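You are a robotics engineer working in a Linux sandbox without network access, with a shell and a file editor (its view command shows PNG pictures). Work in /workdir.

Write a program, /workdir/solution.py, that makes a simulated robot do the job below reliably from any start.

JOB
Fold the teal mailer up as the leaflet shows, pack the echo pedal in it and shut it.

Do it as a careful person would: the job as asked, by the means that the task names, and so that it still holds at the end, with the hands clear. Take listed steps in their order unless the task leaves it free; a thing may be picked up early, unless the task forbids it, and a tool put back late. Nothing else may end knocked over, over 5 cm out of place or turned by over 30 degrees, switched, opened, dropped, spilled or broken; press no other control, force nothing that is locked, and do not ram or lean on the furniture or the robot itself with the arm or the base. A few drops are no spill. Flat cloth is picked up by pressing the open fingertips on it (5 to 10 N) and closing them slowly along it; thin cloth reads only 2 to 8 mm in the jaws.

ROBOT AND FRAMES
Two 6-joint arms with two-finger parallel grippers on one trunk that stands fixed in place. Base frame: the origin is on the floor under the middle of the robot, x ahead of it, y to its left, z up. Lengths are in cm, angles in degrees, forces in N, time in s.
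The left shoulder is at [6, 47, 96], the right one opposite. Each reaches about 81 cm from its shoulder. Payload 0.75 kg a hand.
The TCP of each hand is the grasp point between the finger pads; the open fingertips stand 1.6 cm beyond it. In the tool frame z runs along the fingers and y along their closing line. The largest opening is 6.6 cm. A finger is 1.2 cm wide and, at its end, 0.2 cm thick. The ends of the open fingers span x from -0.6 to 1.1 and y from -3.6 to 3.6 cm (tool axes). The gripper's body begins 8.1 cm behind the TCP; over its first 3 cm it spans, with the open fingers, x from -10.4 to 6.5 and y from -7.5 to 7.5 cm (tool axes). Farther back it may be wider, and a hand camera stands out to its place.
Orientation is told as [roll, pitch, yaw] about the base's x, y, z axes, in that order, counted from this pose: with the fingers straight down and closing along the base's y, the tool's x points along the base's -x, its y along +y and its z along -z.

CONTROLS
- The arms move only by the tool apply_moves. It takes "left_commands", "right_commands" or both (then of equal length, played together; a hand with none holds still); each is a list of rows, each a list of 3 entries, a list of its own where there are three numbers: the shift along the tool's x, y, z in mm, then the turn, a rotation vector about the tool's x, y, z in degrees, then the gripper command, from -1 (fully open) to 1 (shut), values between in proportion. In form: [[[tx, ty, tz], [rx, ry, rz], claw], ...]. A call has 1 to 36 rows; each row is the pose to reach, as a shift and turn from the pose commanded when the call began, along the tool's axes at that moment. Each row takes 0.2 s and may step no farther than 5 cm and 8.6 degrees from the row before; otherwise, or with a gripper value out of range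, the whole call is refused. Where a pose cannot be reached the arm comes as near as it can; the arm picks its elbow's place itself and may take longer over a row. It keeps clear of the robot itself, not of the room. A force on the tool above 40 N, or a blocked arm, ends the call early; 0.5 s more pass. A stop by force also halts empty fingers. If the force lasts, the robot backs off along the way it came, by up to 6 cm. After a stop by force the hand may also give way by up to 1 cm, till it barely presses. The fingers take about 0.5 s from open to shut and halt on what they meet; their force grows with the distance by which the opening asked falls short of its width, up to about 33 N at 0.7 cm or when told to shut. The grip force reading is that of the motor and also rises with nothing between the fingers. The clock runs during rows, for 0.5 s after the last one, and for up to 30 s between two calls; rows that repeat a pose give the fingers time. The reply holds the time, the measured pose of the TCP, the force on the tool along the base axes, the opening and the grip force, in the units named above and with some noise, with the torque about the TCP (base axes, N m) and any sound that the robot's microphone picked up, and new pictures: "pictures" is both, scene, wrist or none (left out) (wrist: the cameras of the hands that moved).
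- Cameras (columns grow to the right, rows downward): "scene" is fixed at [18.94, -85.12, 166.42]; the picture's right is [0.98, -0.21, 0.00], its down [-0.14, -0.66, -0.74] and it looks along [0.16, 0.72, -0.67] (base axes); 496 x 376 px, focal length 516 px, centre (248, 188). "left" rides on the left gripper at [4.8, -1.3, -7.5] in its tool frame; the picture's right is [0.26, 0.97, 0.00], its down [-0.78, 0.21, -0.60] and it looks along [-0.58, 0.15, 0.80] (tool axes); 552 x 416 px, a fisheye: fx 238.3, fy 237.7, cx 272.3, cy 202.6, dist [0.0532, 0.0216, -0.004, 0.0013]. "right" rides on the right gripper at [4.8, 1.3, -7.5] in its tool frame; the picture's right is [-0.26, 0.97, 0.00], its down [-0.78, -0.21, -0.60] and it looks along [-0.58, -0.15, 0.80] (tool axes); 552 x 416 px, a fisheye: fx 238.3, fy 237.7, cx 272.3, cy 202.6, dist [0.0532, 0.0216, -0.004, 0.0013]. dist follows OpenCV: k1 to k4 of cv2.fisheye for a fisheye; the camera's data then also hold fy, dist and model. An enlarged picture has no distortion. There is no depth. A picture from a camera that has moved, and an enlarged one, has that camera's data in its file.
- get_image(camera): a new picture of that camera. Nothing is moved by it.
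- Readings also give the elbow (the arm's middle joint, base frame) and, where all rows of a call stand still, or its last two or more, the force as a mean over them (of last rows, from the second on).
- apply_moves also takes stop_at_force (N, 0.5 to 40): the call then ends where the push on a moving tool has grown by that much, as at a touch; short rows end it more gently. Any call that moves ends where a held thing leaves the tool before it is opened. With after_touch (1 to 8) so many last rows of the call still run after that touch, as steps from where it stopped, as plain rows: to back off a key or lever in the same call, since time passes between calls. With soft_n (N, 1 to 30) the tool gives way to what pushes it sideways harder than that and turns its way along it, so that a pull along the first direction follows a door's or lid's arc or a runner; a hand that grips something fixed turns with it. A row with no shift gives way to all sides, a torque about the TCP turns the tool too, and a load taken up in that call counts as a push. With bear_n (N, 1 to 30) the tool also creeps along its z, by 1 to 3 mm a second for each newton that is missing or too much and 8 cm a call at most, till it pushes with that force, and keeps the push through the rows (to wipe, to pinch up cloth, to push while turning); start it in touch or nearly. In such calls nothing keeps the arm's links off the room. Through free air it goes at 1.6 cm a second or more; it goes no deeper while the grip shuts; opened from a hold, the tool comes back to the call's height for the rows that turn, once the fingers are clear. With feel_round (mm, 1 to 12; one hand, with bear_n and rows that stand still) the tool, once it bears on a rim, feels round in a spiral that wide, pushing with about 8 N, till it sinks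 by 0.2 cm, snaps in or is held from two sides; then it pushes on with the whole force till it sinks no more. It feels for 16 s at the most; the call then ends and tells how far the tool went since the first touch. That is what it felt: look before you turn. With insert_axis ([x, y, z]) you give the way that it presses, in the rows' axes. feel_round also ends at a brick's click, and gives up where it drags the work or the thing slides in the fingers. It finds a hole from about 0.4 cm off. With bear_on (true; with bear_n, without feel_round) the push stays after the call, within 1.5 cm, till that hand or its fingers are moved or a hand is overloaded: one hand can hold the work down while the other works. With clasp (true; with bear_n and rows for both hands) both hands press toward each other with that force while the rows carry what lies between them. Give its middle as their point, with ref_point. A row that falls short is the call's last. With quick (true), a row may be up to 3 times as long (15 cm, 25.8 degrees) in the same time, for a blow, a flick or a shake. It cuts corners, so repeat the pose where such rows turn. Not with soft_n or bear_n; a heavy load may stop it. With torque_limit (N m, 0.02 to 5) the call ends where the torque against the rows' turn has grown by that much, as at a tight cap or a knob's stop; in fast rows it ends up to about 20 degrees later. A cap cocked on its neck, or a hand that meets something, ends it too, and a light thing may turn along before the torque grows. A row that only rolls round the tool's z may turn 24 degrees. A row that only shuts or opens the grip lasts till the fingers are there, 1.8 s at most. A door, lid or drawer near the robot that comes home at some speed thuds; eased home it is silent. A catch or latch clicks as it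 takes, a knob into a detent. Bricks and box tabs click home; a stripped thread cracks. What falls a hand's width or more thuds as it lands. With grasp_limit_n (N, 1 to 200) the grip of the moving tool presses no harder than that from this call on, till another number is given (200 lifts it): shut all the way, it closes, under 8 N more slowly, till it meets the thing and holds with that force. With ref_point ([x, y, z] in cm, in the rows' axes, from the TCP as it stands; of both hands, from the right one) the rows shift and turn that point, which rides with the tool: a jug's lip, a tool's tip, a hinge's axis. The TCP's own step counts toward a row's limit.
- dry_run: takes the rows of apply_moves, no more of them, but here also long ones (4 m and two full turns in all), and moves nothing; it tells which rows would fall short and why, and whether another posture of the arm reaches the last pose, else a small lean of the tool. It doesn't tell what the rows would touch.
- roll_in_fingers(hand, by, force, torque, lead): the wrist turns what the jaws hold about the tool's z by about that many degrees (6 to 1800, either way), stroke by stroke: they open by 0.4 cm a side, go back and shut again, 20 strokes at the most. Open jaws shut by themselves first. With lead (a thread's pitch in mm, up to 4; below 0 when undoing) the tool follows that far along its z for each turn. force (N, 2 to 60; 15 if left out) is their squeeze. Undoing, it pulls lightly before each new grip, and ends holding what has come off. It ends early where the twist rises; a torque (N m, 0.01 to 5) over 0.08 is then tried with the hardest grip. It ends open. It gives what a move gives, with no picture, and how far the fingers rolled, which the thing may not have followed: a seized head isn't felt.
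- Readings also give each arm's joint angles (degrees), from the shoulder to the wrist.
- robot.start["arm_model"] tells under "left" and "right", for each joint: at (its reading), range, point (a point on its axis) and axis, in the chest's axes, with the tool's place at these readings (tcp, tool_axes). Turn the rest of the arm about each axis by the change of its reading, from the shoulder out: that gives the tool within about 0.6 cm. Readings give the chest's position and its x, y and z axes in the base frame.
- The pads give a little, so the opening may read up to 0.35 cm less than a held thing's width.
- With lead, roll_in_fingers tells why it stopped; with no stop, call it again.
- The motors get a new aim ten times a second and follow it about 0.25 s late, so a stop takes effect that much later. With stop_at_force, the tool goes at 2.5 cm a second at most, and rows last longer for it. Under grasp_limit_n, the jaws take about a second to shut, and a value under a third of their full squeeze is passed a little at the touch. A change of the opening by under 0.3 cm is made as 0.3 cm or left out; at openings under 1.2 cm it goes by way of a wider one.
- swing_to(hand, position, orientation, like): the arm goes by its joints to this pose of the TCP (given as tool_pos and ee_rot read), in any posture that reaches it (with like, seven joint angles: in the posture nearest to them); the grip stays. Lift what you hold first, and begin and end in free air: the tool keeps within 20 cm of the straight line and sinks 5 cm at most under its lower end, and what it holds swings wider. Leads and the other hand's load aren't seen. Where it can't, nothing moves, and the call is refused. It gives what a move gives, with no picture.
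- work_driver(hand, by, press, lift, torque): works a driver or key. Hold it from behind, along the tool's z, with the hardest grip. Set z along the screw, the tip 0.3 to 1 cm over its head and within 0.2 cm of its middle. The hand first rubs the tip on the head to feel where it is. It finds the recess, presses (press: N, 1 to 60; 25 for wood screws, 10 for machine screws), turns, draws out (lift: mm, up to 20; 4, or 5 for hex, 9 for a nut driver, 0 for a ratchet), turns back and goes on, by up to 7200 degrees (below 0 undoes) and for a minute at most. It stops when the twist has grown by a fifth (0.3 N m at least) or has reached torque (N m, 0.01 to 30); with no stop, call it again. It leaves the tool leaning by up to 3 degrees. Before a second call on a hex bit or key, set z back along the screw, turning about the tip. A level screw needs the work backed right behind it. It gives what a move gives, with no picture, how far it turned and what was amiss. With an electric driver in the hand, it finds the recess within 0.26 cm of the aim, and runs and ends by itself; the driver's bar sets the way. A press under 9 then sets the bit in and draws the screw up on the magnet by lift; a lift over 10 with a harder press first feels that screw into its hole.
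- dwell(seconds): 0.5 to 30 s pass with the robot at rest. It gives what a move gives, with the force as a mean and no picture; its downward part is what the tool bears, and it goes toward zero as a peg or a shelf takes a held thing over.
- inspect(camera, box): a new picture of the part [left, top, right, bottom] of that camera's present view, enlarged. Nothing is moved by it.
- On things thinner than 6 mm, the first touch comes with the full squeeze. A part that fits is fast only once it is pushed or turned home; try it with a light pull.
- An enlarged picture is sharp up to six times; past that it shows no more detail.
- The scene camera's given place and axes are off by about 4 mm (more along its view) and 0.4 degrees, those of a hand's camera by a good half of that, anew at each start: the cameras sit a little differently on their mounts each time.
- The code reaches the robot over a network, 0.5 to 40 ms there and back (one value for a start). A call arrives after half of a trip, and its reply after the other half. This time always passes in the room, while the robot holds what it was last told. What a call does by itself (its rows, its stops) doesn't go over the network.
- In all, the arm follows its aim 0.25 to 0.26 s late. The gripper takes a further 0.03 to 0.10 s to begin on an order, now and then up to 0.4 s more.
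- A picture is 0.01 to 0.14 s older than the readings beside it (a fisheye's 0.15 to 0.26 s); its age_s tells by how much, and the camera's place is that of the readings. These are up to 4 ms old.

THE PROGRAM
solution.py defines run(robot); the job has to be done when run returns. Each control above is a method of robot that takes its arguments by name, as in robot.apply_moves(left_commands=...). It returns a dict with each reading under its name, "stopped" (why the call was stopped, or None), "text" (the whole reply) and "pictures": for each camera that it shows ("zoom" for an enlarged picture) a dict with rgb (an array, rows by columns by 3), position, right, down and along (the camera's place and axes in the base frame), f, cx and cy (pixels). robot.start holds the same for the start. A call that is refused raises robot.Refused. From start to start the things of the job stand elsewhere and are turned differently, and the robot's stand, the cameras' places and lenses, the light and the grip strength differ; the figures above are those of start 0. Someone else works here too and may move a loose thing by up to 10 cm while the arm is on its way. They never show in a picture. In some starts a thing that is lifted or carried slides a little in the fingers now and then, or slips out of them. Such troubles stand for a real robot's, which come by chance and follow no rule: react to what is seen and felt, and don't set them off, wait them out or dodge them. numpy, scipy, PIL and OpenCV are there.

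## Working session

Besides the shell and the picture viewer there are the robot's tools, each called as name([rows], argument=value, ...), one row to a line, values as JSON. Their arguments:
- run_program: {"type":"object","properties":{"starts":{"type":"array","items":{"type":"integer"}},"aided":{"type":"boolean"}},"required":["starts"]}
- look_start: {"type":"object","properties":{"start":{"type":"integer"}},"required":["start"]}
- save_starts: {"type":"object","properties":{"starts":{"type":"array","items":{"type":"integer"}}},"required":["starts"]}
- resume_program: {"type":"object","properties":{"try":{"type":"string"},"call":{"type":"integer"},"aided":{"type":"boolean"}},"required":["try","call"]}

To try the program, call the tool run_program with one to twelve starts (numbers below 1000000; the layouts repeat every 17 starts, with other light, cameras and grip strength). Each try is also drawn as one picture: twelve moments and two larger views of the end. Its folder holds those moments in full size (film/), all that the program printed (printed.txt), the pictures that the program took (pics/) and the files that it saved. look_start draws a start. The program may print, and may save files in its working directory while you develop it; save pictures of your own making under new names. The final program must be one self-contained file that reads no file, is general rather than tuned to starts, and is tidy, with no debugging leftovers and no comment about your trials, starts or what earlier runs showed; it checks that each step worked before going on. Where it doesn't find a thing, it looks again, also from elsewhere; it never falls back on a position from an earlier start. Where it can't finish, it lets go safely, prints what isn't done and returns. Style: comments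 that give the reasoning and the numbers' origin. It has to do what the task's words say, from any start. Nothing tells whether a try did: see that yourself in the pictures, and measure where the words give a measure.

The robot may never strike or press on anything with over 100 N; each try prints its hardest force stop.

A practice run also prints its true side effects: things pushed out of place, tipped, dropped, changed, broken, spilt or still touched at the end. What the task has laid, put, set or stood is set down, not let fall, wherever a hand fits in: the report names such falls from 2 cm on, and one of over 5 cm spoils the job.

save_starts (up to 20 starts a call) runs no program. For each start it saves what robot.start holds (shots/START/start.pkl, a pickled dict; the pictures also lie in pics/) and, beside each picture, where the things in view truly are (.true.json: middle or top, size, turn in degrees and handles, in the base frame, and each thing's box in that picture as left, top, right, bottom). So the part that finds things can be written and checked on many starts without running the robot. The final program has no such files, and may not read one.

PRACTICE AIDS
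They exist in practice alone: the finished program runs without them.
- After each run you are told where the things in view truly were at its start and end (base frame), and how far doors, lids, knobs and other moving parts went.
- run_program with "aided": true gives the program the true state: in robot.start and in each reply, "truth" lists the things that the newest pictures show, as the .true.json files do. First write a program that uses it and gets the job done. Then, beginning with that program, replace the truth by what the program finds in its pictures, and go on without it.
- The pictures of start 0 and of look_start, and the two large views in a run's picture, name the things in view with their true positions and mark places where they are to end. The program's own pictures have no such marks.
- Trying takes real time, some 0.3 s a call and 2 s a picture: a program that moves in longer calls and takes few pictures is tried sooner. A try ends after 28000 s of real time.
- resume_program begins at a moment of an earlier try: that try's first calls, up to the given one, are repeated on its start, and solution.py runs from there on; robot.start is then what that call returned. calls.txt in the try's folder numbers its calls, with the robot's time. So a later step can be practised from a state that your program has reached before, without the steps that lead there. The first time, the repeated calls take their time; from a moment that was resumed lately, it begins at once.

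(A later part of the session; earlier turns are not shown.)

```bash
cd /workdir && wc -l src/*.py && ls
```

```text
   65 src/a_geom.py
  201 src/b_arm.py
  112 src/c_mailer.py
  196 src/d_see.py
  135 src/dev.py
  438 src/e_job.py
   64 src/f_plan.py
   24 src/kin0.py
   85 src/lib0.py
   44 src/model0.py
 1364 total
build.py
cal.pkl
cal1.py
cal2.py
cal3.py
cal4.py
cal5.py
e.py
geo.py
ls.sh
m1.png
m2.png
mx.sh
pics
q1.py
q2.py
q3.py
runs
s1.py
s2.py
shots
sim.py
solution.py
src
start0
t1.py
t2.py
t3.py
t4.py
tl.py
```

```bash
cd /workdir && cat src/a_geom.py src/b_arm.py src/c_mailer.py
```

```text
import collections
import itertools
import re

import cv2
import numpy as np
from scipy.spatial.transform import Rotation

HANDS = ("left", "right")
SIDE = {"left": 1, "right": -1}
OTHER = {"left": "right", "right": "left"}
UP = np.array([0.0, 0.0, 1.0])


class GiveUp(Exception):
    """A step could not be done; the text says what is left undone."""


class Stopped(Exception):
    """The robot ended a call early."""


class Moved(Exception):
    """The mailer is not where it was last seen."""


# ----------------------------------------------------------------------------- geometry

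def rot(vector):
    """Rotation matrix of a rotation vector in degrees."""
    return cv2.Rodrigues(np.radians(np.array(vector, float)))[0]


def rotvec(matrix):
    return Rotation.from_matrix(matrix).as_rotvec(degrees=True)


def between(a, b, share):
    return a @ rot(share * rotvec(a.T @ b))


def unit(vector):
    vector = np.array(vector, float)
    return vector / (np.linalg.norm(vector, axis=-1, keepdims=True) + 1e-12)


def cos(degrees):
    return np.cos(np.radians(degrees))


def sin(degrees):
    return np.sin(np.radians(degrees))


def wrap(degrees, period=360.0):
    return (degrees + period / 2) % period - period / 2


def inside(polygon, points):
    """Which of the 2-D points lie in the polygon (even-odd rule)."""
    a, b = polygon, np.roll(polygon, -1, 0)
    x, y = points[:, :1], points[:, 1:2]
    cut = (b[:, 0] - a[:, 0]) * (y - a[:, 1]) / (b[:, 1] - a[:, 1] + 1e-12) + a[:, 0]
    return (((a[:, 1] > y) != (b[:, 1] > y)) & (x < cut)).sum(1) % 2 == 1


# ----------------------------------------------------------------------------- arms

# Link sizes (cm) as robot.start["arm_model"] gives them: the elbow stands 30 cm up and 6 cm ahead of the shoulder.
UPPER_ARM, FOREARM, WRIST_TO_TCP = np.array([6.0, 0.0, 30.0]), 30.0, 19.96
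DOWN = np.diag([-1.0, 1.0, -1.0])                       # tool axes at roll = pitch = yaw = 0
FLANGE = np.array([[0.0, 0, 1], [0, 1, 0], [-1, 0, 0]])  # tool axes in the last link's frame
TIP = np.array([0.25, 0.0, 1.6])                        # midway between the fingertips, in the tool frame
MAX_OPEN = 6.6
# A joint stops short of its command by its friction, and the shoulder also sags (degrees, command against reading).
# The shoulder's share of both grows with the weight it bears (per N m).
FRICTION, FRICTION_PER_LOAD = np.array([0.14, 0.62, 0.45, 0.25, 0.25, 0.2]), np.array([0, 0.074, 0, 0, 0, 0])
SAG, SAG_PER_LOAD = np.array([0.0, 0.33, 0.18, 0.0, 0.1, 0.0]), np.array([0, 0.14, 0, 0, 0, 0])
STIFFNESS = np.array([2.5, 4.0, 6.5, 1.25, 2.3, 0.3])    # N m per degree


class Arm:
    """One arm's kinematics. Poses are true ones (fingertip place, tool axes): the joints' offsets are added in."""

    def __init__(self, hand, reply):
        self.hand, self.side = hand, SIDE[hand]
        self.shoulder = np.round(np.array(reply["chest position"]) + reply["arm_model"][hand]["point"][1], 1)
        self.offset = np.zeros(6)   # true joint angle minus its reading
        self.mount = np.zeros(6)    # the camera's shift and turn on its mount, in tool axes
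        self.read(reply)
        self.command = self.tcp, self.axes, MAX_OPEN   # the TCP pose and opening that the robot was last told
        self.goal = self.pose() + (self.width,)
        self.push, self.sure = np.zeros(3), False

    def read(self, reply):
        self.tcp = np.array(reply[self.hand + "_tool_pos"], float)
        self.axes = Rotation.from_euler("xyz", reply[self.hand + "_ee_rot"], degrees=True).as_matrix() @ DOWN
        self.joints = np.delete(np.array(reply[self.hand + "_joint angles"], float), 2)
        self.width = reply[self.hand + "_gripper_width"]
        self.force = np.array(reply[self.hand + "_wrist_force"], float)

    def chain(self, q):
        """TCP, tool axes, and each joint's point and axis at the joint angles q."""
        s = self.side
        turns = [(0, 0, -s * q[0]), (0, q[1], 0), (0, q[2] - 90, 0), (-s * q[3], 0, 0), (0, q[4], 0), (-s * q[5], 0, 0)]
        local = [(0, 0, -s), (0, 1, 0), (0, 1, 0), (-s, 0, 0), (0, 1, 0), (-s, 0, 0)]
        links = {1: UPPER_ARM, 3: (FOREARM, 0, 0), 5: (WRIST_TO_TCP, 0, 0)}
        p, frame, points, axes = self.shoulder, np.eye(3), [], []
        for j in range(6):
            points.append(p)
            axes.append(frame @ local[j])
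            frame = frame @ rot(turns[j])
            p = p + frame @ links.get(j, (0, 0, 0))
        return p, frame @ FLANGE, np.array(points), np.array(axes)

    def jacobian(self, q, point):
        """Shift (cm) of a point that rides with the tool, and the tool's turn, per degree of each joint."""
        _, _, points, axes = self.chain(q)
        return np.vstack([np.radians(np.cross(axes, point - points)).T, axes.T])

    def load(self, q):
        """The arm's weight about the shoulder (N m), from 0.8 kg at the elbow, 0.7 at the wrist and 0.6 in the hand."""
        p, axes, points, joint_axes = self.chain(q)
        moment = np.array([0.8, 0.7, 0.6]) @ (np.array([points[2], points[4], p - 11 * axes[:, 2]]) - self.shoulder)
        return -0.0981 * np.cross(joint_axes[1], moment)[2]

    def solve(self, tip, axes):
        """Joint angles (elbow up) that put the fingertips there, and how far the wrist is short of full stretch."""
        wrist = tip - axes @ TIP - WRIST_TO_TCP * axes[:, 2] - self.shoulder
        upper, crank = np.linalg.norm(UPPER_ARM), np.degrees(np.arctan2(UPPER_ARM[0], UPPER_ARM[2]))
        slack = upper + FOREARM - np.linalg.norm(wrist)
        d = upper + FOREARM - max(slack, 0.2)
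        heading = np.degrees(np.arctan2(wrist[1], wrist[0]))
        rise = np.degrees(np.arctan2(wrist[2], np.hypot(wrist[0], wrist[1])))
        lift = 90 - crank - rise - np.degrees(np.arccos((upper ** 2 + d ** 2 - FOREARM ** 2) / (2 * upper * d)))
        elbow = 180 + crank - np.degrees(np.arccos((upper ** 2 + FOREARM ** 2 - d ** 2) / (2 * upper * FOREARM)))
        forearm = rot((0, 0, heading)) @ rot((0, lift + elbow - 90, 0))
        a, b, c = Rotation.from_matrix(forearm.T @ axes @ FLANGE.T).as_euler("XYX", degrees=True)
        return np.array([-self.side * heading, lift, elbow, -self.side * a, b, -self.side * c]), slack

    def spare(self, tip, axes):
        """How far a pose is from the arm's limits and from a straight wrist; from 1 on it is comfortable."""
        q, slack = self.solve(tip, axes)
        return min(slack / 2.5, (175 - abs(q[3])) / 30, (175 - abs(q[5])) / 20, (q[4] - 10) / 15, (126 - q[4]) / 10)

    def correction(self, joints):
        """The rigid motion (turn, shift) that takes the tool as read to the tool as it truly is."""
        p, axes = self.chain(joints)[:2]
        true_p, true_axes = self.chain(joints + self.offset)[:2]
        turn = true_axes @ axes.T
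        return turn, true_p - turn @ p

    def pose(self):
        turn, shift = self.correction(self.joints)
        return turn @ (self.tcp + self.axes @ TIP) + shift, turn @ self.axes

    def stopped(self, opening):
        """After a stop the command is known only to within the joints' friction, till the next swing."""
        q = self.solve(self.tcp + self.axes @ TIP, self.axes)[0]
        self.command = self.chain(q - 0.8 * (SAG + SAG_PER_LOAD * self.load(q)))[:2] + (opening,)
        self.goal, self.push, self.sure = self.pose() + (opening,), np.zeros(3), False


class Hands:
    """Plays paths of true fingertip poses on one or both arms."""

    def __init__(self, robot):
        self.robot = robot
        self.arms = {hand: Arm(hand, robot.start) for hand in HANDS}
        self.reply = robot.start

    def __getitem__(self, hand):
        return self.arms[hand]

    def take(self, reply):
        self.reply = reply
        for arm in self.arms.values():
            arm.read(reply)

    def swing(self, hand, tip, axes):
        """Go by swing_to, which also tells exactly what pose is commanded."""
        arm = self[hand]
        q = arm.solve(tip, axes)[0]
        q = q - arm.offset - SAG - SAG_PER_LOAD * arm.load(q)
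        p, told = arm.chain(q)[:2]
        angles = Rotation.from_matrix(told @ DOWN).as_euler("xyz", degrees=True)
        self.take(self.robot.swing_to(hand=hand, position=p.tolist(), orientation=angles.tolist(),
                                      like=np.insert(q, 2, 0).tolist()))
        arm.command, arm.goal, arm.push = (p, told, arm.command[2]), (tip, axes, arm.goal[2]), np.zeros(3)
        arm.sure = True

    def play(self, paths, speed=12.0, turn_speed=35.0, rest=1, pictures=None, carrying=False, **options):
        """paths: hand -> list of (tip, axes, opening, push in N), played together."""
        rows = self.spread(paths, 0.2 * speed, 0.2 * turn_speed)
        queue = {hand: self.commands(self[hand], rows[hand], rest) for hand in paths}
        goals = {hand: rows[hand][-1] if hand in paths else arm.goal + (arm.push,) for hand, arm in self.arms.items()}
        while any(queue.values()):
            told = {hand: arm.command for hand, arm in self.arms.items()}
            queue = within_limits(told, queue)
            count = len(next(iter(queue.values())))
            done, arguments = min(count, 36), dict(options)
            for hand, commands in queue.items():
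                p0, axes0, _ = told[hand]
                arguments[hand + "_commands"] = [
                    [(10 * axes0.T @ (p - p0)).tolist(), rotvec(axes0.T @ axes).tolist(),
                     float(np.clip(1 - 2 * opening / MAX_OPEN, -1, 1))] for p, axes, opening in commands[:done]]
            if pictures and count <= 36:
                arguments["pictures"] = pictures
            self.take(self.robot.apply_moves(**arguments))
            why = self.reply["stopped"]
            if why:
                number = re.search(r"row (\d+)", why)
                done = int(number[1]) if number else done
                queue = {hand: queue.get(hand, [told[hand]] * count) for hand in HANDS}
                for hand, arm in self.arms.items():
                    arm.stopped(queue[hand][done - 1][2])
                # Card that slides out from between loose fingers also ends a call; that is no reason to break off.
                if carrying or "left the tool" not in why:
                    raise Stopped(why)
                done = max(min(done, count - 1), 1)
            else:
                for hand, commands in queue.items():
                    self[hand].command = commands[done - 1]
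            queue = {hand: commands[done:] for hand, commands in queue.items()}
        for hand, goal in goals.items():
            self[hand].goal, self[hand].push = goal[:3], goal[3]

    def spread(self, paths, step, turn_step):
        """Fill the paths in with rows no farther apart than step (cm) and turn_step (degrees)."""
        rows = {hand: [self[hand].goal + (self[hand].push,)] for hand in paths}
        for points in zip(*paths.values()):
            legs = {hand: (rows[hand][-1], point) for hand, point in zip(paths, points)}
            count = max(max(np.linalg.norm(b[0] - a[0]) / step, np.linalg.norm(rotvec(a[1].T @ b[1])) / turn_step,
                            abs(b[2] - a[2]) / 2.5, np.linalg.norm(b[3] - a[3]) / 6, 1) for a, b in legs.values())
            count = int(np.ceil(count - 1e-6))
            for hand, (a, b) in legs.items():
                turn = rotvec(a[1].T @ b[1])
                for f in np.arange(1, count + 1) / count:
                    rows[hand].append((a[0] + f * (b[0] - a[0]), a[1] @ rot(f * turn), a[2] + f * (b[2] - a[2]),
                                       a[3] + f * (b[3] - a[3])))
        return rows

    @staticmethod
    def commands(arm, rows, rest):
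        """TCP commands for the rows: each joint is led by its friction while it moves, and by the push asked for."""
        q = np.array([arm.solve(tip, axes)[0] for tip, axes, _, _ in rows])
        give = np.array([0.573 * arm.jacobian(a, row[0])[:3].T @ row[3] / STIFFNESS for a, row in zip(q, rows)])
        load = np.array([[arm.load(a)] for a in q[1:]])
        lead = np.tanh(np.diff(q + 0.15 * give, axis=0) / 0.05) * (FRICTION + FRICTION_PER_LOAD * load)
        aims = q[1:] + give[1:] - arm.offset - SAG - SAG_PER_LOAD * load
        # The last lead is kept till the joints have arrived and then dropped, or they would creep on past the goal.
        aims = np.vstack([aims + lead] + [aims[-1] + lead[-1]] * rest + [aims[-1]])
        widths = [row[2] for row in rows[1:]] + [rows[-1][2]] * (rest + 1)
        return [arm.chain(aim)[:2] + (width,) for aim, width in zip(aims, widths)]


def within_limits(told, queue):
    """Split any row that would step farther than a row may (5 cm, 8.6 degrees)."""
    result, last = {hand: [] for hand in queue}, [told[hand] for hand in queue]
    for row in zip(*queue.values()):
        count = int(np.ceil(max(max(np.linalg.norm(b[0] - a[0]) / 4.9, np.linalg.norm(rotvec(a[1].T @ b[1])) / 8.5, 1)
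                                for a, b in zip(last, row))))
        for hand, a, b in zip(queue, last, row):
            result[hand] += [(a[0] + f * (b[0] - a[0]), between(a[1], b[1], f), b[2]) for f in np.arange(1, count + 1) / count]
        last = row
    return result

# ----------------------------------------------------------------------------- the mailer

CARD = 0.3   # thickness (cm)


class Panel:
    """A stiff piece of the blank: its outline when flat, and the crease by which it hangs on its parent."""

    def __init__(self, parent, outline, pivot, axis):
        self.parent, self.outline = parent, np.array(outline, float)
        self.pivot, self.axis = np.array([*pivot, CARD / 2]), np.array([*axis, 0.0])


def cutting_pattern():
    """The blank as measured on rectified pictures, in cm: u from the base's middle toward the lid, v to the left."""
    def mirrored(half, axis):
        other = np.array(half, float)[::-1]
        other[:, axis] *= -1
        return np.vstack([half, other])

    panels = {
        "base": Panel(None, mirrored([(-5.9, 9.83), (5.9, 9.83)], 1), (0, 0), (1, 0)),
        "front": Panel("base", mirrored([(-5.9, 9.55), (-11.38, 9.55), (-11.38, 1.0), (-10.7, 0.7), (-10.4, 0.1)], 1),
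                       (-5.9, 0), (0, 1)),
        "back": Panel("base", mirrored([(5.9, 9.55), (11.39, 9.55)], 1), (5.9, 0), (0, -1)),
        "lid": Panel("back", mirrored([(11.39, 8.75), (22.9, 8.75)], 1), (11.39, 0), (0, -1)),
        "flap": Panel("lid", mirrored([(22.88, 8.27), (25.6, 8.27), (26.44, 8.1), (27.15, 7.62), (27.63, 6.9),
                                       (27.8, 6.07)], 1), (22.88, 0), (0, -1))}
    ear = np.array([(6.2, 9.49), (6.2, 14.6), (6.6, 15.0), (9.6, 15.0), (10.98, 12.5), (11.2, 9.49)])
    wing = [(11.7, 8.7), (11.8, 9.45), (12.25, 10.25), (12.95, 11.0), (13.8, 11.66), (15.05, 12.52), (16.45, 13.33),
            (20.6, 13.33), (22.2, 8.7)]
    inner = mirrored([(5.62, 16.02), (5.35, 21.33), (4.2, 21.33), (4.05, 21.6), (2.15, 21.6), (2.0, 21.33)], 0)
    for hand, s in SIDE.items():
        for name, parent, outline, crease in (
                ("outer", "base", mirrored([(6.05, 9.83), (6.05, 15.34)], 0), 9.83),
                ("top", hand + " outer", mirrored([(5.65, 15.34), (5.62, 16.02)], 0), 15.34),
                ("inner", hand + " top", inner, 16.02),
                ("front ear", "front", ear * (-1, 1), 9.49),
                ("back ear", "back", ear, 9.49),
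                ("wing", "lid", wing, 8.7)):
            panels[f"{hand} {name}"] = Panel(parent, np.array(outline) * (1, s), (0, s * crease), (s, 0))
    return panels


PANELS = cutting_pattern()
NAMES = list(PANELS)
CREASES = NAMES[1:]


def ancestors(name):
    return [] if name == "base" else [name] + ancestors(PANELS[name].parent)


def cut_edges(step=0.4):
    """Points along the cut edges of the flat blank: panel number, place, direction along and direction outward."""
    number, place, along, outward = [], [], [], []
    for k, panel in enumerate(PANELS.values()):
        for a, b in zip(panel.outline, np.roll(panel.outline, -1, 0)):
            t, count = unit(b - a), max(1, round(np.linalg.norm(b - a) / step))
            n = np.array([t[1], -t[0]])
            n = -n if inside(panel.outline, ((a + b) / 2 + 0.02 * n)[None])[0] else n
            points = a + (np.arange(count)[:, None] + 0.5) / count * (b - a)
            creased = np.any([inside(other.outline, points + 0.08 * n) for other in PANELS.values()], 0)
            for point in points[~creased]:
                number.append(k)
                place.append([*point, CARD / 2])
                along.append([*t, 0])
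                outward.append([*n, 0])
    return np.array(number), np.array(place), np.array(along), np.array(outward)


EDGE_PANEL, EDGE_PLACE, EDGE_ALONG, EDGE_OUT = cut_edges()
# MOVED_BY[panel, crease]: whether folding that crease moves that panel.
MOVED_BY = np.array([[crease in ancestors(name) for crease in CREASES] for name in NAMES])


class Mailer:
    """Where the mailer lies and how far each crease is folded (degrees, 0 flat, 90 as in the finished box)."""

    def __init__(self, place, heading, angles=None):
        self.place, self.heading = np.array(place, float), float(heading)
        self.angles = dict(angles or dict.fromkeys(CREASES, 0.0))

    def folded(self, angles):
        return Mailer(self.place, self.heading, {**self.angles, **angles})

    @property
    def axes(self):
        return rot((0, 0, self.heading))

    def world(self, point):
        return self.place + np.asarray(point, float) @ self.axes.T

    def local(self, point):
        return (np.asarray(point, float) - self.place) @ self.axes

    def frames(self):
        """For each panel, the turn and shift that take it from the flat pattern to the base frame."""
        frames = {"base": (self.axes, self.place)}
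        for name in CREASES:
            panel = PANELS[name]
            turn, shift = frames[panel.parent]
            fold = rot(panel.axis * self.angles[name])
            frames[name] = turn @ fold, shift + turn @ (panel.pivot - fold @ panel.pivot)
        return frames

    def point(self, name, flat):
        """Where a point (u, v, height over the table) of the flat panel now is."""
        turn, shift = self.frames()[name]
        return shift + turn @ np.array(flat, float)
```

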